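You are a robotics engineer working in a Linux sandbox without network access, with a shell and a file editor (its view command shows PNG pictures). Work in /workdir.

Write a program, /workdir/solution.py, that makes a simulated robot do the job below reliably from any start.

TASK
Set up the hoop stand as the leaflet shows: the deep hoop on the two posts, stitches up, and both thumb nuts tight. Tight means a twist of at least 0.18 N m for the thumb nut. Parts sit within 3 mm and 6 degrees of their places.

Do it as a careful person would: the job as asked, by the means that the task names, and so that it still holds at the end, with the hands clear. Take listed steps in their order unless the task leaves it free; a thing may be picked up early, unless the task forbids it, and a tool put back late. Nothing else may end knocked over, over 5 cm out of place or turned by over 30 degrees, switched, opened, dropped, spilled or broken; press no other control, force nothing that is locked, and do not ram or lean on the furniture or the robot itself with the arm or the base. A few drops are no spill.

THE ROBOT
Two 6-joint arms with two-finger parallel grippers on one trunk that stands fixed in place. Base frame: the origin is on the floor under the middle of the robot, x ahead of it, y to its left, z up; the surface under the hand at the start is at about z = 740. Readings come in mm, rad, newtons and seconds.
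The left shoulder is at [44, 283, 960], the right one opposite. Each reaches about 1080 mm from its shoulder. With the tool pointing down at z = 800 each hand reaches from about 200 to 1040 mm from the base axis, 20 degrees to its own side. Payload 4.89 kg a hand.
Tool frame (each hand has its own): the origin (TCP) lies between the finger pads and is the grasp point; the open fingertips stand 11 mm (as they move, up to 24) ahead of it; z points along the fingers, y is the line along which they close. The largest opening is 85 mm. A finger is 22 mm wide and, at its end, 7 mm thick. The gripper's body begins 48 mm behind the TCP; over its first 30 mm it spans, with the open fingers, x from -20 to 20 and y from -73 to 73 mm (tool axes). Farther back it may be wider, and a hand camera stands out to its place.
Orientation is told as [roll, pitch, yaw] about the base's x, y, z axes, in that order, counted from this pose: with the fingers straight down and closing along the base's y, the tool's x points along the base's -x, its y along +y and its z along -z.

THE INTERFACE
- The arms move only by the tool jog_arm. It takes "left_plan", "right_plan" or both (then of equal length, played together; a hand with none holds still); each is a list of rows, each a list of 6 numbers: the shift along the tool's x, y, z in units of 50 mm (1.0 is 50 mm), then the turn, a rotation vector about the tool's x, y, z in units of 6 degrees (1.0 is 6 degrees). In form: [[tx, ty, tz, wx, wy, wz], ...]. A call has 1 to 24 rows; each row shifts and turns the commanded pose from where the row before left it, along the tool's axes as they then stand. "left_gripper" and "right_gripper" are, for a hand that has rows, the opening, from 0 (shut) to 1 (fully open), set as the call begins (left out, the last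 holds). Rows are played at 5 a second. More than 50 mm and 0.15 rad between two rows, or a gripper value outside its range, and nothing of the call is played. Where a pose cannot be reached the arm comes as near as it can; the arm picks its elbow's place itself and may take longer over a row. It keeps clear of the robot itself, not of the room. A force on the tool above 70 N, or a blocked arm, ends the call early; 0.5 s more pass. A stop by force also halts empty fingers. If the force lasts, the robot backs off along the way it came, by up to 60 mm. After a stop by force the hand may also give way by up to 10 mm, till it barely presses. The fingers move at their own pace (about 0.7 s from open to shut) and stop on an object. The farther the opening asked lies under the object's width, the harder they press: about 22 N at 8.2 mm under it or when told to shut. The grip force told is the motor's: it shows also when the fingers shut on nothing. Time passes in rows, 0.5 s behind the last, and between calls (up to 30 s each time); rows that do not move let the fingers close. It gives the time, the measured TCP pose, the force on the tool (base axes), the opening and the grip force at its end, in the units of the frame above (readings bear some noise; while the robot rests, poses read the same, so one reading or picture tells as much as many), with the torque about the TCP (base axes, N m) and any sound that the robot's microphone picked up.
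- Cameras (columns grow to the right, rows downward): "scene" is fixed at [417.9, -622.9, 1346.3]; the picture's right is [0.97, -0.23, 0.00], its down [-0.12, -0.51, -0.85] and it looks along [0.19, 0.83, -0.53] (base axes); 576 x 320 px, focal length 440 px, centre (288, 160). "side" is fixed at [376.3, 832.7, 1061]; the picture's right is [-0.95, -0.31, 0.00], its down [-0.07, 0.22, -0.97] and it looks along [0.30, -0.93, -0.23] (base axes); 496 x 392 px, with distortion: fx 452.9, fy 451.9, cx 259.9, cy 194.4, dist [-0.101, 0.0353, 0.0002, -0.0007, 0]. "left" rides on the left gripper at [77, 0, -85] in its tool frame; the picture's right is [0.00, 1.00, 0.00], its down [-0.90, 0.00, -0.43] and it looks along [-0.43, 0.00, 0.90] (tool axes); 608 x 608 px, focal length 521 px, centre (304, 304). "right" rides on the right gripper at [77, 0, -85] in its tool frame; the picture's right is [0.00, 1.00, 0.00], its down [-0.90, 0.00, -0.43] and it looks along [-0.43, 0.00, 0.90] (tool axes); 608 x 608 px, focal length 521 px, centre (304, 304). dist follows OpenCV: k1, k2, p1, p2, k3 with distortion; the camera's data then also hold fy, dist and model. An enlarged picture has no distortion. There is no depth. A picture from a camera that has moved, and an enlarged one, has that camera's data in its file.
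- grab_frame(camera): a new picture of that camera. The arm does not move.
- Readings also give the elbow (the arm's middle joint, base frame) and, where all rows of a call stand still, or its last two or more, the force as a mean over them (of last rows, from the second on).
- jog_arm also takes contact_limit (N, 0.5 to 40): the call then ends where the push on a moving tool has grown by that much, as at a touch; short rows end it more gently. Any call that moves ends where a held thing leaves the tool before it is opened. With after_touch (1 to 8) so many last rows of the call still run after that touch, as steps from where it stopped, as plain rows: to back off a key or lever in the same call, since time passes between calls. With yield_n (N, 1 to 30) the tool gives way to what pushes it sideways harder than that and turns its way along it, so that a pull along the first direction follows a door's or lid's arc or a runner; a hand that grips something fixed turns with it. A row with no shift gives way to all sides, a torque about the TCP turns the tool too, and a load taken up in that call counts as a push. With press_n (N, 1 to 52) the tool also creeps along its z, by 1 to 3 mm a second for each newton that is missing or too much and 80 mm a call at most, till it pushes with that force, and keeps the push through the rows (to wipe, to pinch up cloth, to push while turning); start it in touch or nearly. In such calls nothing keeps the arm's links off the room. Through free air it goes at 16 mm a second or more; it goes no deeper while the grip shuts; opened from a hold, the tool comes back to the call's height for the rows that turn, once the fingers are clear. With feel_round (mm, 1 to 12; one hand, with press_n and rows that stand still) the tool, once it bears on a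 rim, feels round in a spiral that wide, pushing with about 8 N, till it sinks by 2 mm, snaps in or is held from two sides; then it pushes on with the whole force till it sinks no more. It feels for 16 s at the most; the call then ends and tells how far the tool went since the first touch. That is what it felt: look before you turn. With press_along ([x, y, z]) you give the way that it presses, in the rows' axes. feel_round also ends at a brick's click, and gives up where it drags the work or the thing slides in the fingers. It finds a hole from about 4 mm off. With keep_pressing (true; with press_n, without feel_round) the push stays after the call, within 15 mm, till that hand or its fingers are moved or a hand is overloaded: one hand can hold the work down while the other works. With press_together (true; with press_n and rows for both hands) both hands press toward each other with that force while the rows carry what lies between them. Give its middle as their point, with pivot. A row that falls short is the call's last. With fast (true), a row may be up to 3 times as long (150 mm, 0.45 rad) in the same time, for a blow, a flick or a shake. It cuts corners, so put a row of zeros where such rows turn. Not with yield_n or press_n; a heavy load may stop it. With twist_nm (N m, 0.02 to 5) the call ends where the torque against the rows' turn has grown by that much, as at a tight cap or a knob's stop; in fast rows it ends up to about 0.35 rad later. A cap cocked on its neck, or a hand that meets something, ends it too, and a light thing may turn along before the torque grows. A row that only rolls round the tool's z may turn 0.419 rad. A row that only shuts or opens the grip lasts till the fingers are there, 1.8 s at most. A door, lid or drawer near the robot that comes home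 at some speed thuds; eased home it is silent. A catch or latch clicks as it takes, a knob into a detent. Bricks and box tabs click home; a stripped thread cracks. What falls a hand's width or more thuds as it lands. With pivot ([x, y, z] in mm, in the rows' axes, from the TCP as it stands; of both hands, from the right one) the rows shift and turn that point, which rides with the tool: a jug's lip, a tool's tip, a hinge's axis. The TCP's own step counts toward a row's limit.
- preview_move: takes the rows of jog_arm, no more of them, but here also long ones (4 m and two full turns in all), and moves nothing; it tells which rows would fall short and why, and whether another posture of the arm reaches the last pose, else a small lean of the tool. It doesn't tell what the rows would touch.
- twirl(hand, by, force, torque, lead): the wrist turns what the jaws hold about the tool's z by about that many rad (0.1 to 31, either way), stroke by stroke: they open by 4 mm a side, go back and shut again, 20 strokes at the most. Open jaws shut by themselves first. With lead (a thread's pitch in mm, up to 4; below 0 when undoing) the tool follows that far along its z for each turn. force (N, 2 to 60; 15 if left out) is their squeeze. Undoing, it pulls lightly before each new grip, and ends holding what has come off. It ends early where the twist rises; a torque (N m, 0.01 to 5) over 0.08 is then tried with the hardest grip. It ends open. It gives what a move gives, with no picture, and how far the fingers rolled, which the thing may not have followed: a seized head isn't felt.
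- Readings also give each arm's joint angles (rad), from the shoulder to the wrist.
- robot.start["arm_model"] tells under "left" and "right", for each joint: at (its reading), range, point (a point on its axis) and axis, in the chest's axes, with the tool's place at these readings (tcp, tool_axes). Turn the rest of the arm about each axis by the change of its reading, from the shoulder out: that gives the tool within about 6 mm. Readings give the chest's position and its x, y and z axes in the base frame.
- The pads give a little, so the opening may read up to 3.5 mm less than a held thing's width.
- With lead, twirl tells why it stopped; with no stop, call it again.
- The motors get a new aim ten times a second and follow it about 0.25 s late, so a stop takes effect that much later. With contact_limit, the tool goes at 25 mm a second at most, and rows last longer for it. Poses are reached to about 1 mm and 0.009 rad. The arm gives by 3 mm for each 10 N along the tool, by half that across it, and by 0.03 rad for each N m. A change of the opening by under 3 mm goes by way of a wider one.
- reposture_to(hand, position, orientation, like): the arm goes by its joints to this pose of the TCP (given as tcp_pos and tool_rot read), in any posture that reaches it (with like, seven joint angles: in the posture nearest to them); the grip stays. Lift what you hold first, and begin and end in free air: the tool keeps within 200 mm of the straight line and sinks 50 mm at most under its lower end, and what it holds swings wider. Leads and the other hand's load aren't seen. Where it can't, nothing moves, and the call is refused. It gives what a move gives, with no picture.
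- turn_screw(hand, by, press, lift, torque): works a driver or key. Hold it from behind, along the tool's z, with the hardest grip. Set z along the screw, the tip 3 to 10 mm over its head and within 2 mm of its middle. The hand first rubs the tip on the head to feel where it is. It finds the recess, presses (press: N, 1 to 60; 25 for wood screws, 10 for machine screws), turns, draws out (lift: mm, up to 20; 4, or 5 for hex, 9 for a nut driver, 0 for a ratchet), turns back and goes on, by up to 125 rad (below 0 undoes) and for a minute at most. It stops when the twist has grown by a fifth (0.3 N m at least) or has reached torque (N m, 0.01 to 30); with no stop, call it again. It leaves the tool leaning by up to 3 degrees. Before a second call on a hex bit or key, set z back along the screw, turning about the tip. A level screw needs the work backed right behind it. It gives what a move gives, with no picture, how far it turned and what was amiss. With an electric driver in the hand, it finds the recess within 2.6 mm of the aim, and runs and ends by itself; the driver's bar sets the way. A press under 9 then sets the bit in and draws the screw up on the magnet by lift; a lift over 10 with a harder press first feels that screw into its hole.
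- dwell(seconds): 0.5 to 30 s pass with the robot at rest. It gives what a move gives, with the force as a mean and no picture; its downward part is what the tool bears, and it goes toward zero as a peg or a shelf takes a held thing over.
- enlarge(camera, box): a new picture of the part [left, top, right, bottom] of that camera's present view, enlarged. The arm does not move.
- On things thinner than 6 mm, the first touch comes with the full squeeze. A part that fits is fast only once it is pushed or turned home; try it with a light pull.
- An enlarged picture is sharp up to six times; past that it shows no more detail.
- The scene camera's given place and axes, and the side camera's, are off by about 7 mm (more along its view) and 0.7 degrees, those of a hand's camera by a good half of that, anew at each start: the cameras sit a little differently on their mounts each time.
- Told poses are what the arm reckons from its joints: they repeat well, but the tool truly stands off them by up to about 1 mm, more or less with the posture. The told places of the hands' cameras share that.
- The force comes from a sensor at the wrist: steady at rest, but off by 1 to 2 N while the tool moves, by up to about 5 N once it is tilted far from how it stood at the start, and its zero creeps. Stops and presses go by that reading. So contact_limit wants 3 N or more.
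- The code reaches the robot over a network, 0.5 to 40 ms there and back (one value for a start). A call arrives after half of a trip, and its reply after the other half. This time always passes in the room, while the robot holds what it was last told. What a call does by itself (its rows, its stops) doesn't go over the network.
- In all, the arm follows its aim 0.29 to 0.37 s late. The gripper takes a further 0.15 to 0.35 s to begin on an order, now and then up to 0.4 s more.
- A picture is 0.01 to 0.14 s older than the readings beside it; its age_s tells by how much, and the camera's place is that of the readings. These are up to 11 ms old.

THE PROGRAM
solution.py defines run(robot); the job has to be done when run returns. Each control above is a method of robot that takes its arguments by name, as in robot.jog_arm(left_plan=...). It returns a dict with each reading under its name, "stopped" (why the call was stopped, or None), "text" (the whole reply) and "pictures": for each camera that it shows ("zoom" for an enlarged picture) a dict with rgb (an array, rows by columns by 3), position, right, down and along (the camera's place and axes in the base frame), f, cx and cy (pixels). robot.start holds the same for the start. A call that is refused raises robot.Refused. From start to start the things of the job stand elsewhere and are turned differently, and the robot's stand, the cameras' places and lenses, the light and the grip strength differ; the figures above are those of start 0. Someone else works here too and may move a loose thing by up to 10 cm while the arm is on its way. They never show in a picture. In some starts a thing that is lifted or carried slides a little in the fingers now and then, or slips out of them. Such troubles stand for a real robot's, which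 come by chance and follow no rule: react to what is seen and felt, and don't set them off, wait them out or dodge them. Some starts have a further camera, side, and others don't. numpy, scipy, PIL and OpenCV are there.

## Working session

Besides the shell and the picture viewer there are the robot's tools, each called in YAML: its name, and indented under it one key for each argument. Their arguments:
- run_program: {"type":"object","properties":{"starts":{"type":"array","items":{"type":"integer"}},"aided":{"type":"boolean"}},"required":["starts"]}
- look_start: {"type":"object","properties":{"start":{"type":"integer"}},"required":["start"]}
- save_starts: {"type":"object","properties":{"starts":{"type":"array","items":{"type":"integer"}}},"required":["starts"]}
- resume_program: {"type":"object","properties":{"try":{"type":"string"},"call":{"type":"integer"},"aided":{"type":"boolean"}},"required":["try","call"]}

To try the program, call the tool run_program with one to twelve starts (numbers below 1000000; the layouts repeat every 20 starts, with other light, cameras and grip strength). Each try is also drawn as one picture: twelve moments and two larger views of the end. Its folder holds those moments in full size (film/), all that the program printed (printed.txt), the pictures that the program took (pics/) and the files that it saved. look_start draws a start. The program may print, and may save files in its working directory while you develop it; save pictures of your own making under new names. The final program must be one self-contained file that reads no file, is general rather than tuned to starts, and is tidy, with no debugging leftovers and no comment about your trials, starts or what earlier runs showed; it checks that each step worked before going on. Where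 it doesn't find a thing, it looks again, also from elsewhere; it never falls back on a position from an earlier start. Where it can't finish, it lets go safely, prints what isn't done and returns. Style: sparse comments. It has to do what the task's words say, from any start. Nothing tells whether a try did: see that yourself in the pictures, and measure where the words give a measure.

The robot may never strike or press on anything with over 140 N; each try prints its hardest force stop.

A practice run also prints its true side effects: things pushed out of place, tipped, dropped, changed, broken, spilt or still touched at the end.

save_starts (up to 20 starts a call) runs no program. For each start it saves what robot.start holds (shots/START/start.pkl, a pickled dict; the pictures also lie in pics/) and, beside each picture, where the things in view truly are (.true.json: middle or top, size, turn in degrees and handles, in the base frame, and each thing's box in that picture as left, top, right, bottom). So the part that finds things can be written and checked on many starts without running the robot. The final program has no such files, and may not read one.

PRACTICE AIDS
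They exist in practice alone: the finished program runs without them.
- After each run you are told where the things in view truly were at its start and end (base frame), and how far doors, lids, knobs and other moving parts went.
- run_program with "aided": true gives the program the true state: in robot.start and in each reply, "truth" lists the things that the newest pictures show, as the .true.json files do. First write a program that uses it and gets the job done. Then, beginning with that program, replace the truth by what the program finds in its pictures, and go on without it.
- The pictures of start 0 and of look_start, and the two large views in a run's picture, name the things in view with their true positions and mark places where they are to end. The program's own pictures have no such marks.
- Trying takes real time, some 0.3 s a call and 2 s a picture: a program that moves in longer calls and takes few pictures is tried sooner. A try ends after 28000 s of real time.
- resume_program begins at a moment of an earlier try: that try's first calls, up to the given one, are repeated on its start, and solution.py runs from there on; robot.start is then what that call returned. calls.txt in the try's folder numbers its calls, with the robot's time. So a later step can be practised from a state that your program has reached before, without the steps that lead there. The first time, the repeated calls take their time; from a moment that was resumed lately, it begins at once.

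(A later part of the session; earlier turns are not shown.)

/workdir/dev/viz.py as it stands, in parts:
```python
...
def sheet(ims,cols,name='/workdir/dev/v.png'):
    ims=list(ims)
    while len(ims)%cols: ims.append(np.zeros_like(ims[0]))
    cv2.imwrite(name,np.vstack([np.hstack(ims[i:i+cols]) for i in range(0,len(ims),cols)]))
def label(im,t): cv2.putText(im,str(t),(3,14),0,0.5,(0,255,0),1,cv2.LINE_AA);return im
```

View /workdir/dev/v.png

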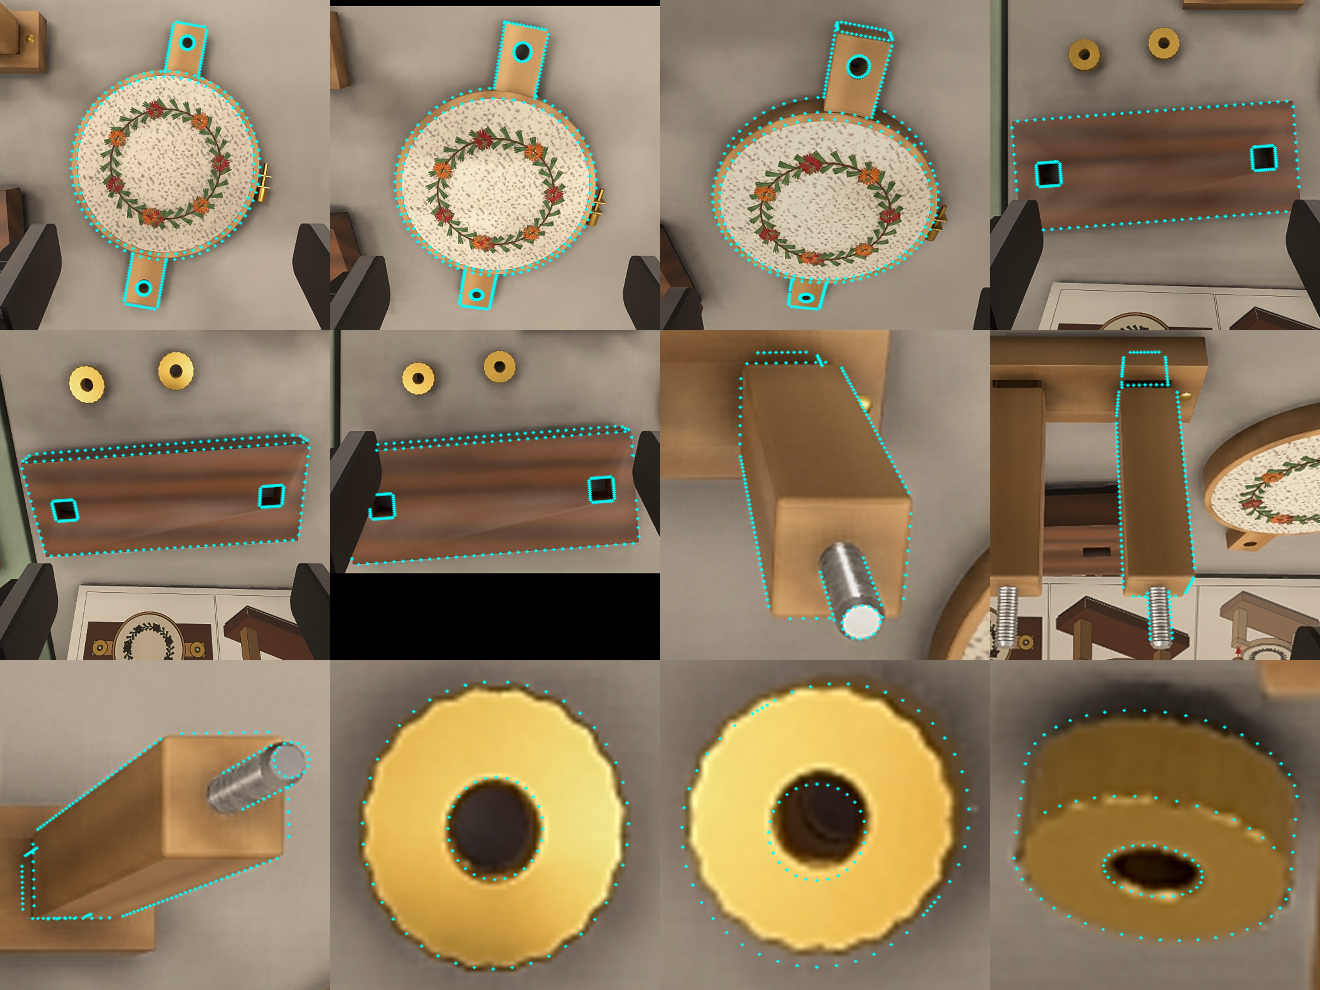

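```bash
cd /workdir; ls; ls dev dev/src runs
```

```text
dev
pics
runs
shots
solution.py
start0
dev:
build.sh
cal0.py
cal1.py
cal_s0.npy
ed.py
explib.py
lay.py
m0.png
m1.png
m2.png
m3.png
meas.py
mont.py
mot.py
show.sh
sol.py
src
t1.py
v.png
v2.png
viz.py

dev/src:
1_shapes.py
2_vision.py

runs:
002_start0
003_start0
004_start0
005_start0
006_start0
007_start0
008_start0
```

```bash
cd /workdir; cat dev/src/1_shapes.py
```

```text
"""Assembles the hoop stand: posts into the base, hoop onto the studs, thumb nuts tight.

Lengths are in mm, angles in rad; poses are 4x4 matrices in the base frame.
"""
import itertools

import cv2
import numpy as np
from scipy import ndimage
from scipy.optimize import least_squares
from scipy.spatial.transform import Rotation

BENCH = 740.0
BASE_HEIGHT = 30.0
SPAN = 88.0
TENON, POST_BODY, STUD_TIP = 20.0, 85.0, 107.0
TAB, CLOTH = 14.0, 16.0
NUT_HEIGHT, NUT_RADIUS, PITCH = 14.0, 13.7, 1.25
EX, EY, EZ = np.eye(3)


class Setback(Exception):
    """A step did not work out; it may be tried again after a fresh look."""


# ---------------------------------------------------------------- poses

def pose_of(place=(0, 0, 0), turn=(0, 0, 0)):
    pose = np.eye(4)
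    pose[:3, :3] = Rotation.from_rotvec(np.array(turn, float)).as_matrix()
    pose[:3, 3] = place
    return pose


def flat(x, y, z, yaw=0.0):
    return pose_of((x, y, z), EZ * yaw)


def tool_pose(place, yaw, pitch=0.0, roll=0.0):
    pose = pose_of(place)
    pose[:3, :3] = Rotation.from_euler('xyz', [roll, pitch, yaw]).as_matrix() @ np.diag([-1.0, 1.0, -1.0])
    return pose


def apply(pose, points):
    return np.asarray(points, float) @ pose[:3, :3].T + pose[:3, 3]


def inverse(pose):
    return np.linalg.inv(pose)


def shifted(pose, offset):
    return pose_of(offset) @ pose


def at_height(pose, z):
    return shifted(pose, EZ * (z - pose[2, 3]))


def turned(pose, turn, centre):
    return pose_of(centre, turn) @ pose_of(-np.asarray(centre)) @ pose


def turn_between(a, b):
    return Rotation.from_matrix(b[:3, :3] @ a[:3, :3].T).as_rotvec()


def bearing(vector):
    return np.arctan2(vector[1], vector[0])


def wrap(angle, period=2 * np.pi):
    return (angle + period / 2) % period - period / 2


def norm(vectors):
    return np.linalg.norm(vectors, axis=-1)


def unit(vectors):
    return vectors / np.maximum(norm(vectors), 1e-9)[..., None]


def spokes(count):
    angles = np.arange(count) * 2 * np.pi / count
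    return np.c_[np.cos(angles), np.sin(angles), np.zeros(count)]


def spread(half, spacing):
    """Evenly spaced samples within [-half, half], clear of the ends."""
    count = max(2, int(round(2 * half / spacing)))
    return (np.arange(count) + 0.5) * 2 * half / count - half


def grid(*axes):
    return np.stack(np.meshgrid(*axes, indexing='ij'), -1).reshape(-1, len(axes)).astype(float)


# ---------------------------------------------------------------- shapes

class Box:
    def __init__(self, centre, half, colour=None, bevel=0.0, spacing=2.5):
        self.centre, self.half = np.array(centre, float), np.array(half, float)
        self.colour, self.bevel, self.spacing = colour, bevel, spacing

    def excess(self, local):
        return np.abs(local) - self.half

    def distance(self, points):
        excess = self.excess(points - self.centre)
        return norm(np.maximum(excess, 0)) + np.minimum(excess.max(-1), 0)

    def span(self, origin, rays, grow):
        half = self.half + grow
        ends = (np.array([-half, half])[:, None] - origin) / np.where(np.abs(rays) < 1e-9, 1e-9, rays)
        return ends.min(0).max(-1), ends.max(0).min(-1)

    def hides(self, eye, points, grow):
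        enter, leave = self.span(eye - self.centre, points - eye, grow - 0.5 * self.bevel)
        return (enter < leave) & (enter < 1) & (enter > 0)

    def rims(self):
        """Yields edge samples as (points, the normals of the two faces, how far those extend)."""
        axes, core = np.eye(3), self.half - self.bevel
        for i, j, k in ((0, 1, 2), (1, 2, 0), (2, 0, 1)):
            for a, b in itertools.product((-axes[j], axes[j]), (-axes[k], axes[k])):
                points = np.outer(spread(core[i] - 1, self.spacing), axes[i]) + (a + b) * core
                yield points + self.centre, a + 0 * points, b + 0 * points, 2 * core[k], 2 * core[j]

    def edges(self, eye, focal):
        """Yields (points, tangents) on the outline and on the creases that stand clear of it."""
        for points, a, b, extent_a, extent_b in self.rims():
            sight, scale = unit(eye - points), focal / norm(eye - points)
            seen_a, seen_b = (sight * a).sum(1), (sight * b).sum(1)
            tangents = np.cross(a, b)
            outward = unit(np.cross(tangents, sight))
            outward *= np.sign((outward * (a + b)).sum(1))[:, None]
            keep = seen_a * seen_b < 0
            if self.bevel < 1:
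                keep |= np.minimum(seen_a * extent_a, seen_b * extent_b) * scale > 7
            outward[seen_a * seen_b >= 0] = unit(a + b)[seen_a * seen_b >= 0]
            yield (points + self.bevel * outward)[keep], tangents[keep]

    def skin(self, spacing, inset=0.0):
        """Points on the faces, that far from their borders."""
        faces = []
        for axis in range(3):
            ticks = [np.linspace(inset - h, h - inset, int(2 * (h - inset) / spacing) + 2) for h in self.half]
            ticks[axis] = [-self.half[axis], self.half[axis]]
            faces.append(grid(*ticks))
        return np.vstack(faces) + self.centre


class Drum(Box):
    """A cylinder along z."""

    def __init__(self, radius, low, high, colour=None, spacing=2.0):
        super().__init__((0, 0, (low + high) / 2), (radius, radius, (high - low) / 2), colour, 0.0, spacing)

    def excess(self, local):
        return np.stack([norm(local[..., :2]), np.abs(local[..., 2])], -1) - self.half[1:]

    def span(self, origin, rays, grow):
        enter, leave = super().span(origin, rays, grow)
        a, b = (rays[:, :2] ** 2).sum(1) + 1e-9, rays[:, :2] @ origin[:2]
        root = np.sqrt(np.maximum(b * b - a * (origin[:2] @ origin[:2] - (self.half[0] + grow) ** 2), 0))
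        return np.maximum(enter, (-b - root) / a), np.minimum(leave, (-b + root) / a)

    def rims(self):
        radius, _, height = self.half
        radial = spokes(int(2 * np.pi * radius / self.spacing))
        for cap in (-EZ, EZ):
            yield self.centre + radial * radius + cap * height, cap + 0 * radial, radial, 2 * radius, 2 * height

    def edges(self, eye, focal):
        radius, _, height = self.half
        if self.colour != 'steel':
            yield from super().edges(eye, focal)
        if norm(eye[:2]) > radius + 0.2 * norm(eye - self.centre):
            for angle in bearing(eye) + np.array([-1, 1]) * np.arccos(radius / norm(eye[:2])):
                points = grid([radius * np.cos(angle)], [radius * np.sin(angle)], spread(height - 1, self.spacing))
                yield points + self.centre, EZ + 0 * points

    def skin(self, spacing, inset=0.0):
        radius, _, height = self.half
        rings = [(radius, z) for z in np.linspace(inset - height, height - inset, int(2 * height / spacing) + 2)]
        rings += itertools.product(np.arange(radius - inset, 0, -spacing), (-height, height))
        return np.vstack([spokes(int(2 * np.pi * r / spacing) + 4) * r + EZ * z for r, z in rings]) + self.centre


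def circle(x, z, radius, count):
    radial = spokes(count)
    return radial * radius + (x, 0, z), np.cross(EZ, radial)


def square(x, z, half, spacing):
    along = spread(half - 1, spacing)
    tangents = np.repeat(spokes(4), len(along), 0)
    return tangents * np.tile(along, 4)[:, None] + np.cross(tangents, EZ) * half + (x, 0, z), tangents


class Shape:
    """Solids, and marks (the rims of holes and the like) on faces that look up or down."""

    def __init__(self, name, solids, marks=(), under_marks=()):
        self.name, self.solids, self.marks, self.under_marks = name, solids, marks, under_marks
        self.skins = [solid.skin(2.5 * solid.spacing, min(3.0, solid.half.min())) for solid in solids]
        self.hull = np.vstack([solid.skin(12.0) for solid in solids])

    def distance(self, points):
        return np.min([solid.distance(points) for solid in self.solids], 0)

    def hides(self, eye, points, grow=-0.4):
        return np.any([solid.hides(eye, points, grow) for solid in self.solids], 0)

    def edges(self, eye, focal):
        """Visible edge samples: points, tangents, and which of them lie on marks."""
        lines = [line for solid in self.solids if solid.colour for line in solid.edges(eye, focal)]
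        first_mark = sum(len(points) for points, _ in lines)
        for marks, side in ((self.marks, 1), (self.under_marks, -1)):
            lines += [mark for mark in marks if side * unit(eye - mark[0][0])[2] > 0.25]
        points, tangents = (np.vstack(column) for column in zip(*lines))
        seen = ~self.hides(eye, points)
        return points[seen], tangents[seen], (np.arange(len(points)) >= first_mark)[seen]


BASE = Shape('base',
             [Box((0, 0, -12), (115, 45, 12), 'walnut', 0.4, 7.0), Box((0, 0, -27), (112, 42, 3))],
             [square(side * SPAN, 0, 9.6, 1.5) for side in (-1, 1)])
POST = Shape('post',
             [Box((0, 0, POST_BODY / 2), (12, 12, POST_BODY / 2), 'beech', 1.5),
              Box((0, 0, 1 - TENON / 2), (9, 9, TENON / 2 + 1), 'beech', 1.0, 1.5),
              Drum(3.9, POST_BODY, STUD_TIP - 1, 'steel')],
             [circle(0, STUD_TIP, 3.0, 16)])
HOOP = Shape('hoop',
             [Drum(66, 0, CLOTH, 'cloth', 6.0), Box((0, 71, 8), (15, 6, 5))]
             + [Box((side * 82, 0, TAB / 2), (19, 12, TAB / 2), 'beech', 0.0, 2.0) for side in (-1, 1)],
             [circle(0, CLOTH, 62.2, 64)] + [circle(side * SPAN, TAB, 4.8, 28) for side in (-1, 1)])
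NUT = Shape('thumb nut',
            [Drum(NUT_RADIUS, 4, NUT_HEIGHT, 'brass'), Drum(8, 0, 4)],
            [circle(0, NUT_HEIGHT, 4.9, 28)])
RACK = Shape('rack', [Box((0, 0, 8), (52, 19, 8))])


def fingertip(opening):
    """How far the fingertips stand ahead of the TCP."""
    return np.sqrt(57.0 ** 2 - (opening / 2 - 6.5) ** 2) - 33.3


def gripper(opening):
    tip, gap = fingertip(opening), opening / 2
    solids = []
    for side in (-1, 1):
        solids += [Box((0, side * (gap + 4), tip - 19), (11, 4, 19)),
                   Box((0, side * (gap + 11), tip - 26), (8, 4, 20)),
                   Box((0, side * (gap + 15), tip - 50), (17, 16, 12)),
                   Box((0, side * 36, -78), (20, 36, 34))]
    solids += [Drum(42, -200, -72), Box((-45, 0, -107), (9, 21, 22)), Box((70, 0, -100), (30, 22, 25))]
    return Shape('gripper', solids)


class Part:
    def __init__(self, shape, pose):
        self.shape, self.pose = shape, pose

    @property
    def place(self):
        return self.pose[:3, 3]

    @property
    def yaw(self):
        return bearing(self.pose[:3, 0])

    @property
    def tilt(self):
        return np.arccos(np.clip(self.pose[2, 2], -1, 1))

    def at(self, pose):
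        return Part(self.shape, pose)

    def point(self, x=0.0, y=0.0, z=0.0):
        return apply(self.pose, (x, y, z))

    def hull(self):
        return apply(self.pose, self.shape.hull)

    def distance(self, points):
        return self.shape.distance(apply(inverse(self.pose), points))

    def hides(self, eye, points):
        into = inverse(self.pose)
        return self.shape.hides(apply(into, eye), apply(into, points), 0.7)
```

```bash
cd /workdir; cat dev/src/2_vision.py; cat dev/t1.py; cat dev/viz.py; cat dev/build.sh; cat dev/explib.py; cat dev/ed.py
```

```text
# ---------------------------------------------------------------- pictures

def ramp(values, zero, one):
    return np.clip((values - zero) / (one - zero), 0, 1)


def sample(image, pixels, outside=0.0):
    """Bilinear samples of an image at an array of (column, row) pairs."""
    count = pixels[..., 0].size
    table = np.resize(np.clip(pixels, -1e4, 1e4).astype(np.float32), (count // 1024 + 1, 1024, 2))
    values = cv2.remap(image, table, None, cv2.INTER_LINEAR, borderValue=(outside,) * 4)
    return values.reshape(-1, *image.shape[2:])[:count].reshape(pixels.shape[:-1] + image.shape[2:])


class View:
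    """A picture from a hand's camera; mount is the correction to that camera's told pose."""

    def __init__(self, picture, mount, fingers):
        self.fingers = fingers
        self.told = pose_of(picture['position'])
        axes = np.stack([picture['right'], picture['down'], picture['along']], 1)
        self.told[:3, :3] = Rotation.from_matrix(axes).as_matrix()
        self.focal, self.centre = picture['f'], np.array([picture['cx'], picture['cy']]) - 0.5
        self.rgb = np.ascontiguousarray(picture['rgb'], np.uint8)
        self.remount(mount)
        self.analyse()

    def analyse(self):
        """Balances the colours on the grey bench, then maps materials and edge directions."""
        rgb = cv2.GaussianBlur(self.rgb.astype(np.float32), (0, 0), 0.8)
        coarse = rgb[::4, ::4].reshape(-1, 3)
        grey = coarse[(np.ptp(coarse, axis=1) < 0.24 * coarse.max(1)) & (coarse.max(1) > 85)
                      & (coarse[:, 1] < 1.04 * coarse[:, [0, 2]].max(1))]
        white = np.median(grey, 0) if len(grey) > 400 else np.array([165, 155, 145], np.float32)
        rgb /= white
        hue, saturation, value = cv2.split(cv2.cvtColor(rgb, cv2.COLOR_RGB2HSV))
        hue = wrap(hue, 360.0)

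        def band(low, high):
            return ramp(hue, low - 4, low) * ramp(hue, high + 4, high)

        beech = band(25, 48) * ramp(saturation, 0.18, 0.3) * ramp(value, 0.2, 0.3)
        pale = ramp(saturation, 0.3, 0.18)
        green = band(75, 170) * ramp(saturation, 0.08, 0.14)
        self.value = value
        self.colours = {
            'beech': beech,
            'walnut': band(-15, 23) * ramp(saturation, 0.1, 0.2) * ramp(value, 1.5, 1.2),
            'brass': band(37, 72) * ramp(saturation, 0.15, 0.3),
            'glare': ramp(self.rgb[..., :2].min(2).astype(np.float32), 225, 245),
            'steel': pale,
            'cloth': np.maximum(pale * ramp(value, 0.6, 0.9), beech),
            'green': green,
            'bench': np.maximum(ramp(saturation, 0.22, 0.16), green) * ramp(value, 0.3, 0.4)}
        red, green, blue = cv2.split(rgb)
        self.tones = cv2.merge([(red + green + blue) / 3, 0.8 * (red - blue), 0.8 * (red - green)])
        dx, dy = (cv2.Sobel(self.tones, cv2.CV_32F, *order, scale=1 / 8) for order in ((1, 0), (0, 1)))
        xx, yy, xy = (dx * dx).sum(2), (dy * dy).sum(2), (dx * dy).sum(2)
        self.grain = cv2.GaussianBlur(cv2.merge([xx - yy, 2 * xy]) / (xx + yy + 0.03 ** 2)[..., None], (0, 0), 1.0)

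    def remount(self, mount):
        self.camera = self.told @ pose_of(mount[:3], mount[3:])
        self.eye = self.camera[:3, 3]

    def project(self, points):
        local = (points - self.eye) @ self.camera[:3, :3]
        return local[..., :2] / np.maximum(local[..., 2:], 1.0) * self.focal + self.centre

    def on_plane(self, pixels, z):
        rays = np.c_[(pixels - self.centre) / self.focal, np.ones(len(pixels))] @ self.camera[:3, :3].T
        return self.eye + rays * ((z - self.eye[2]) / rays[:, 2:])

    def sees(self, points, others=()):
        pixels = self.project(points)
        seen = ((pixels > 6) & (pixels < np.array(self.rgb.shape[1::-1]) - 7)).all(-1)
        for part in (self.fingers, *others):
            if seen.any():
                seen[seen] = ~part.hides(self.eye, points[seen])
        return seen

    def edges(self, part, others=()):
        points, tangents, marks = part.shape.edges(apply(inverse(part.pose), self.eye), self.focal)
        points, tangents = apply(part.pose, points), tangents @ part.pose[:3, :3].T
        seen = self.sees(points, others)
        return points[seen], tangents[seen], marks[seen]

    def normals(self, points, tangents):
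        along = unit(self.project(points + 0.1 * tangents) - self.project(points))
        return np.stack([-along[..., 1], along[..., 0]], -1)

    def edge_match(self, points, normals):
        """From 1 where the picture has an edge with that normal to -1 where it has one across."""
        grain = sample(self.grain, self.project(points))
        x, y = normals[..., 0], normals[..., 1]
        return grain[..., 0] * (x * x - y * y) + grain[..., 1] * 2 * x * y

    def edge_offsets(self, pixels, normals, reach):
        """How far along each normal the likeliest edge lies (pixels), and how clear it is."""
        steps = np.arange(-reach - 1.5, reach + 1.6, 0.5)
        lines = pixels[:, None] + steps[:, None] * normals[:, None]
        sideways = (normals[:, ::-1] * (-1.5, 1.5))[:, None]
        profile = sum(sample(self.tones, lines + k * sideways) for k in (-1, 0, 1)) / 3
        slope = norm(profile[:, 2:] - profile[:, :-2])
        before, middle, after, steps = slope[:, :-2], slope[:, 1:-1], slope[:, 2:], steps[2:-2]
        merit = np.sqrt(middle) * ((middle >= before) & (middle > after)) * np.exp(-0.7 * (steps / reach) ** 2)
        best = np.arange(len(pixels)), merit.argmax(1)
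        bend = np.maximum(2 * middle[best] - before[best] - after[best], 1e-6)
        offsets = steps[best[1]] + np.clip(0.25 * (after[best] - before[best]) / bend, -0.5, 0.5)
        return offsets, ramp(middle[best], 0.008, 0.03) * (merit[best] > 0)

    def colour(self, name, points):
        return sample(self.colours[name], self.project(points))


# ---------------------------------------------------------------- fitting shapes to pictures

def slide(part, views, offsets, turns=((0, 0, 0),), others=(), centre=None):
    """The part at whichever of the shifts and turns matches the pictures' edges best."""
    centre = part.place if centre is None else centre
    best, best_score = part, -np.inf
    for turn in turns:
        trial = part.at(turned(part.pose, turn, centre))
        scores, count = np.zeros(len(offsets)), 10
        for view in views:
            points, tangents, _ = view.edges(trial, others)
            if len(points):
                scores += view.edge_match(points + offsets[:, None], view.normals(points, tangents)).sum(1)
                count += len(points)
        if scores.max() / count > best_score:
            best, best_score = trial.at(shifted(trial.pose, offsets[scores.argmax()])), scores.max() / count
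    return best


def ticks(half, step):
    return np.arange(-int(half / step), int(half / step) + 1) * step


def slide_flat(part, views, reach, swing=0.0, others=()):
    step = min(norm(view.eye - part.place) / view.focal for view in views) * 2
    lever = norm(part.hull()[:, :2] - part.place[:2]).max()
    offsets = grid(ticks(reach, step), ticks(reach, step), [0])
    return slide(part, views, offsets, np.outer(ticks(swing, 1.5 * step / lever), EZ), others)


def refine(part, views, slack, others=(), frame=None):
    """Fits the part's edges; slack is how far it may shift along and turn about the frame's axes."""
    frame = pose_of(part.place) if frame is None else frame
    axes, centre = frame[:3, :3].T, frame[:3, 3]
    stiffness = np.diag(1 / np.maximum(slack, 1e-5) ** 2)
    moved = np.zeros(6)
    for reach in (6, 5, 4, 3, 2.5, 2.5):
        lhs, rhs = stiffness.copy(), -stiffness @ moved
        for view in views:
            points, tangents, _ = view.edges(part, others)
            if not len(points):
                continue
            pixels, normals = view.project(points), view.normals(points, tangents)
            offsets, clear = view.edge_offsets(pixels, normals, reach)
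            motions = [axis + 0 * points for axis in axes] + [np.cross(axis, points - centre) for axis in axes]
            rates = np.stack([((view.project(points + 1e-3 * m) - pixels) * normals).sum(1) for m in motions], 1) * 1e3
            weights = 0.5 * clear / (1 + (offsets / (0.35 * reach)) ** 2)
            lhs += rates.T @ (rates * weights[:, None])
            rhs += rates.T @ (offsets * weights)
        step = np.linalg.solve(lhs, rhs)
        moved += step
        part = part.at(shifted(turned(part.pose, step[3:] @ axes, centre), step[:3] @ axes))
        centre = centre + step[:3] @ axes
    return part


def support(part, view, others=()):
    """The shares of the part's outline, marks and colours that the picture bears out; nan where unseen."""
    points, tangents, marks = view.edges(part, others)
    if len(points) < 20:
        return np.full(3, np.nan)
    normals = view.normals(points, tangents)
    offsets, clear = view.edge_offsets(view.project(points), normals, 3)
    leeway = np.maximum(1.0, 0.4 * view.focal / norm(points - view.eye))
    met = (np.abs(offsets) < leeway) & (clear > 0.2) & (view.edge_match(points, normals) > 0.05)
    tints = []
    for solid, skin in zip(part.shape.solids, part.shape.skins):
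        skin = apply(part.pose, skin[~part.shape.hides(apply(inverse(part.pose), view.eye), skin, -0.05)])
        skin = skin[view.sees(skin, others)]
        if solid.colour and len(skin):
            glare = view.colour('glare', skin) if solid.colour == 'brass' else 0
            tints.extend(np.maximum(view.colour(solid.colour, skin), glare))
    return np.array([np.mean(x) if len(x) >= 8 else np.nan for x in (met[~marks], met[marks], tints)])


def credence(part, views, others=()):
    """The weakest kind of support, each kind averaged over the pictures that show it."""
    table = np.array([support(part, view, others) for view in views])
    kinds = [column[np.isfinite(column)].mean() for column in table.T if np.isfinite(column).any()]
    return min(kinds) if len(kinds) >= 2 else 0.0


def calibrate(views, hoop_place, cloth_z, cloth_slack):
    """The camera's mount and the cloth's height that make the cloth's specks coincide in all views."""
    sift, matcher = cv2.SIFT_create(contrastThreshold=0.015, enable_precise_upscale=True), cv2.BFMatcher()
    features = []
    for view in views:
        mask = np.zeros(view.rgb.shape[:2], np.uint8)
        rim = view.project(spokes(40) * 64 + (*hoop_place[:2], cloth_z))
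        cv2.fillPoly(mask, [rim.round().astype(np.int32)], 255)
        points, codes = sift.detectAndCompute(cv2.cvtColor(view.rgb, cv2.COLOR_RGB2GRAY), mask)
        if len(points) > 10:
            features.append((view, np.array([point.pt for point in points]), codes))
    pairs = []
    for (a, pixels_a, codes_a), (b, pixels_b, codes_b) in itertools.combinations(features, 2):
        matches = [m for m, rival in matcher.knnMatch(codes_a, codes_b, 2) if m.distance < 0.75 * rival.distance]
        if len(matches) < 15:
            continue
        in_a, in_b = pixels_a[[m.queryIdx for m in matches]], pixels_b[[m.trainIdx for m in matches]]
        gaps = a.on_plane(in_a, cloth_z) - b.on_plane(in_b, cloth_z)
        keep = np.flatnonzero(norm(gaps - np.median(gaps, 0)) < 4)
        keep = keep[::len(keep) // 100 + 1]
        if len(keep) >= 12:
            pairs.append((a, in_a[keep], b, in_b[keep]))
    if len({id(view) for pair in pairs for view in pair[::2]}) < len(views):
        raise Setback('the cloth was not matched between pictures')

    def misfit(x):
        for view, pose_error in zip(views, x[7:].reshape(-1, 6)):
            view.remount(x[:6] + pose_error)
        gaps = [(a.on_plane(in_a, x[6]) - b.on_plane(in_b, x[6]))[:, :2].ravel() for a, in_a, b, in_b in pairs]
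        return np.concatenate(gaps)

    slack = np.r_[[3] * 3, [0.006] * 3, cloth_slack, ([0.15] * 3 + [0.0006] * 3) * len(views)]
    start = np.r_[np.zeros(6), cloth_z, np.zeros(6 * len(views))]
    x, weights = start, 3.0
    for _ in range(4):
        x = least_squares(lambda x: np.r_[weights * misfit(x), (x - start) / slack], x, x_scale=slack, ftol=1e-4).x
        weights = 5 / np.sqrt(1 + (misfit(x) / 0.25) ** 2)
    if np.percentile(np.abs(misfit(x)), 75) > 0.4 or np.abs((x - start) / slack).max() > 4.5:
        raise Setback('the pictures of the cloth disagree')
    return x[:6], x[6]
from viz import *
log=pickle.load(open('/workdir/runs/003_start0/log.pkl','rb'))[:13]
m=np.zeros(6);G=gripper(85)
def mk(l):
    T=np.eye(4);T[:3,:3]=l[2];T[:3,3]=l[1];return View(l[3],m,Part(G,T))
t=time.time();V=[mk(l) for l in log];print(time.time()-t)
t=time.time();
for ss in((1,2,3),(1,2,6),(2,3,6),(2,3,5),(0,1,2,3,4,5,6),(2,3,5,6)):
    [v.remount(np.zeros(6)) for v in V]
    m,z=calibrate([V[i] for i in ss],[662,232],756,3);print(ss,z,m*[1,1,1,1e3,1e3,1e3],time.time()-t);t=time.time()
[v.remount(m) for v in V]
ims=[]
for p,vs,sw in((Part(HOOP,flat(660,230,740,-.2)),(5,1,6),.1),(Part(BASE,flat(735,18,770,-1.45)),(11,12,10),.1),(Part(POST,flat(577,116,760,0.1)),(7,8,9,10),.2),(Part(NUT,flat(627,23,740)),(11,12,7,9),0)):
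    for vv in [[i] for i in vs]+[vs]:
        t=time.time();W=[V[i] for i in vv]
        q=refine(slide_flat(p,W,6,sw),W,[9,9,9,0,0,.2*(sw>0)])
        print(p.shape.name,vv,q.place,round(np.degrees(q.yaw),2),support(q,W[0]),round(time.time()-t,2))
    ims+=[draw(V[i],[q],size=330) for i in vs[-3:]]
sheet(ims,4)
import sys;sys.path.insert(0,'/workdir/dev')
from sol import *
import pickle,json,glob,time
np.set_printoptions(suppress=True,precision=2,linewidth=200,floatmode='fixed')
def draw(view,parts,others=(),size=450,crop=True):
    im=view.rgb[...,::-1].copy();px=[view.project(view.edges(p,others)[0]) for p in parts]
    a=np.vstack(px) if px else np.zeros((0,2))
    if crop and len(a): c=(a.min(0)+a.max(0))/2;h=max(np.ptp(a,axis=0).max()/2*1.15,30)
    else: c=np.array([303.5,303.5]);h=304
    k=size/2/h;M=np.array([[k,0,size/2-k*c[0]],[0,k,size/2-k*c[1]]])
    im=cv2.warpAffine(im,M,(size,size),flags=cv2.INTER_CUBIC)
    for q in a@M[:,:2].T+M[:,2]: cv2.circle(im,tuple((q*16).round().astype(int)),16,(255,255,0),-1,cv2.LINE_AA,4)
    return im
def sheet(ims,cols,name='/workdir/dev/v.png'):
    ims=list(ims)
    while len(ims)%cols: ims.append(np.zeros_like(ims[0]))
    cv2.imwrite(name,np.vstack([np.hstack(ims[i:i+cols]) for i in range(0,len(ims),cols)]))
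def label(im,t): cv2.putText(im,str(t),(3,14),0,0.5,(0,255,0),1,cv2.LINE_AA);return im
cd /workdir; cat dev/src/[0-9]_*.py > dev/sol.py
if [ -n "$1" ]; then cat dev/sol.py "$@" > solution.py; else cp dev/sol.py solution.py; fi
import numpy as np, cv2, pickle
from scipy.spatial.transform import Rotation as Rot
R0=np.diag([-1.,1,-1])
def rot(rpy): return Rot.from_euler('xyz',rpy).as_matrix()@R0
def down(yaw,pitch=0): return rot([0,pitch,yaw])
class Arm:
    def __init__(s,robot,hand):
        s.r=robot;s.h=hand;s.last=robot.start
    @property
    def p(s): return np.array(s.last[s.h+'_tcp_pos'],float)
    @property
    def R(s): return rot(s.last[s.h+'_tool_rot'])
    def show(s,tag=''):
        l=s.last;h=s.h
        print(tag,'t',l['clock'],l[h+'_tcp_pos'],l[h+'_tool_rot'],'F',l[h+'_contact_force'],'T',l[h+'_torque'],'w',l[h+'_gripper_width'],l[h+'_gripper_force'],'stop',l['stopped'],list(l.get('pictures',{})))
    def jog(s,rows,grip=None,**k):
        a={s.h+'_plan':[[float(v) for v in r] for r in rows]}
        if grip is not None: a[s.h+'_gripper']=float(grip/85)
        s.last=s.r.jog_arm(**a,**k);return s.last
    def rows(s,p,R,step=40,ang=0.14):
        p0,Rs=s.p,s.R
        rv=Rot.from_matrix(Rs.T@R).as_rotvec()
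        d=np.array(p)-p0
        n=max(1,int(np.ceil(max(np.linalg.norm(d)/step,np.linalg.norm(rv)/ang))))
        out=[]
        for i in range(n):
            Ri=Rs@Rot.from_rotvec(rv*i/n).as_matrix()
            out.append(list(Ri.T@d/n/50)+list(rv/n/np.radians(6)))
        return out
    def go(s,p,R=None,grip=None,step=40,**k):
        R=s.R if R is None else R
        rows=s.rows(p,R,step)
        for i in range(0,len(rows),24):
            s.jog(rows[i:i+24],grip,**k)
            if s.last['stopped']: break
        s.show('go %s'%np.round(p,1))
        return s.last
def proj(c,P):
    d=np.array(P)-c['position']
    z=d@c['along']
    return np.stack([c['cx']+c['f']*(d@c['right'])/z,c['cy']+c['f']*(d@c['down'])/z],-1)
def zoom(robot,cam,c,P,half):
    u=proj(c,P)
    H,W=c['rgb'].shape[:2]
    u=np.clip(u,half,[W-half,H-half])
    return robot.enlarge(camera=cam,box=[int(u[0]-half),int(u[1]-half),int(u[0]+half),int(u[1]+half)])['pictures']['zoom']
def sub(f,*pairs):
    p='/workdir/dev/src/'+f;s=open(p).read()
    for a,b in zip(pairs[::2],pairs[1::2]):
        assert s.count(a)==1,(s.count(a),a)
        s=s.replace(a,b)
    open(p,'w').write(s)
def between(f,a,b,new):
    p='/workdir/dev/src/'+f;s=open(p).read()
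    assert s.count(a)==1,(s.count(a),a)
    i=s.index(a);j=s.index(b,i+1) if b else len(s)
    open(p,'w').write(s[:i]+new+s[j:])
```

```bash
cd /workdir; python3 - <<'E'
import sys;sys.path.insert(0,'dev')
import os;os.system('sh dev/build.sh')
from viz import *
log=pickle.load(open('/workdir/runs/003_start0/log.pkl','rb'))[:13]
for l in log: print(l[0],np.round(l[1],0),np.round(Rotation.from_matrix(l[2]@np.diag([-1.,1,-1])).as_euler('xyz'),2))
sheet([label(cv2.resize(np.ascontiguousarray(l[3]['rgb'][...,::-1]),(330,330),interpolation=cv2.INTER_AREA),i) for i,l in enumerate(log[:12])],4)
E
cat dev/cal1.py; cat dev/lay.py
```

```text
left [598.00 236.00 969.00] [0.00 0.00 0.00]
left [645.00 236.00 870.00] [0.00 0.00 0.00]
left [652.00 223.00 870.00] [ 0.00 -0.00  0.90]
left [652.00 250.00 869.00] [-0.00 -0.00 -0.90]
left [663.00 254.00 870.00] [ 0.00  0.01 -1.57]
left [695.00 236.00 876.00] [-0.00  0.44  0.00]
left [606.00 236.00 867.00] [-0.00 -0.30 -0.00]
left [607.00  90.00 931.00] [0.00 0.44 0.00]
left [566.00  90.00 936.00] [ 0.00 -0.00  0.00]
left [489.00  90.00 895.00] [-0.00 -0.70 -0.00]
left [662.00  22.00 944.00] [-0.00  0.44  0.00]
left [742.00  16.00 941.00] [-0.00  0.44  0.00]
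left [690.00  16.00 938.00] [0.00 0.00 0.00]
import pickle,numpy as np,cv2,sys,itertools,time
from scipy.optimize import least_squares
sys.path.insert(0,'dev')
from explib import *
np.set_printoptions(suppress=True,precision=2,linewidth=200,floatmode='fixed',sign=' ')
log=pickle.load(open('runs/003_start0/log.pkl','rb'))[:13]
def axes(c): return np.stack([c['right'],c['down'],c['along']],1)
def fixed(c,x):
    C=axes(c);return c['position']+C@x[:3],C@Rot.from_rotvec(x[3:6]/1000).as_matrix()
def rays(c,x,uv):
    o,C=fixed(c,x);f=c['f']*(1+x[6]/1000)
    d=np.c_[(uv+.5-[c['cx'],c['cy']])/f,np.ones(len(uv))]@C.T
    return o,d/np.linalg.norm(d,axis=1)[:,None]
if __name__=='__main__':
    sift=cv2.SIFT_create(contrastThreshold=0.02,enable_precise_upscale=True)
    F=[sift.detectAndCompute(cv2.cvtColor(l[3]['rgb'],cv2.COLOR_RGB2GRAY),None) for l in log]
    def res(x,prs):
        out=[]
        for i,j,a,b in prs:
            o1,d1=rays(log[i][3],x,a);o2,d2=rays(log[j][3],x,b)
            P1=o1+d1*((756+x[7]-o1[2])/d1[:,2])[:,None];P2=o2+d2*((756+x[7]-o2[2])/d2[:,2])[:,None]
            out.append((P1-P2)[:,:2])
        return np.vstack(out)
    pairs=[]
    for i,j in itertools.combinations(range(7),2):
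        m=[a for a,b in cv2.BFMatcher().knnMatch(F[i][1],F[j][1],2) if a.distance<.75*b.distance]
        a=np.array([F[i][0][k.queryIdx].pt for k in m]);b=np.array([F[j][0][k.trainIdx].pt for k in m])
        o,d=rays(log[i][3],np.zeros(8),a);P=o+d*((756-o[2])/d[:,2])[:,None]
        r=np.linalg.norm(P[:,:2]-[662,230],axis=1)
        ok=(np.linalg.norm(res(np.zeros(8),[(i,j,a,b)]),axis=1)<15)&((r<28)|((r>46)&(r<58)))
        print(i,j,ok.sum(),end='; ')
        pairs.append((i,j,a[ok][::3],b[ok][::3]))
    print()
    for sub,ff in((range(7),1),([0,1,2,3,4],1),([0,1,2,3,5],1),([0,1,3,5],1),(range(7),0)):
        prs=[p for p in pairs if p[0] in sub and p[1] in sub]
        s=least_squares(lambda x:np.r_[res(x,prs).ravel(),x[:3]/4*.2,x[3:6]/7*.2,x[6]*ff*100],np.zeros(8),loss='soft_l1',f_scale=.2)
        print(list(sub),s.x,np.median(abs(s.fun)))
        if ff and len(sub)==7: np.save('dev/cal_s0.npy',s.x)
import json,pickle,numpy as np,cv2
names=('hoop stand base','square post','deep embroidery hoop','thumb nut')
for s in range(20):
    d=pickle.load(open(f'shots/{s}/start.pkl','rb'))
    print('== start',s,d['left_tcp_pos'],d['right_tcp_pos'],d['left_tool_rot'],d['chest position'],list(d['pictures']))
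    t=json.load(open(f'shots/{s}/pics/000_scene.true.json'))['things']
    for x in t:
        if x['name'] in names or 'hoop' in x['name'] or 'post' in x['name'] or 'nut' in x['name']: print('   ',x['name'],x['centre'],x['size'],x['yaw'],x['tilt'],x['foot_top_z'])
    print('    others:',[(x['name'],x['centre'][:2]) for x in t if x['name'] not in names])
```

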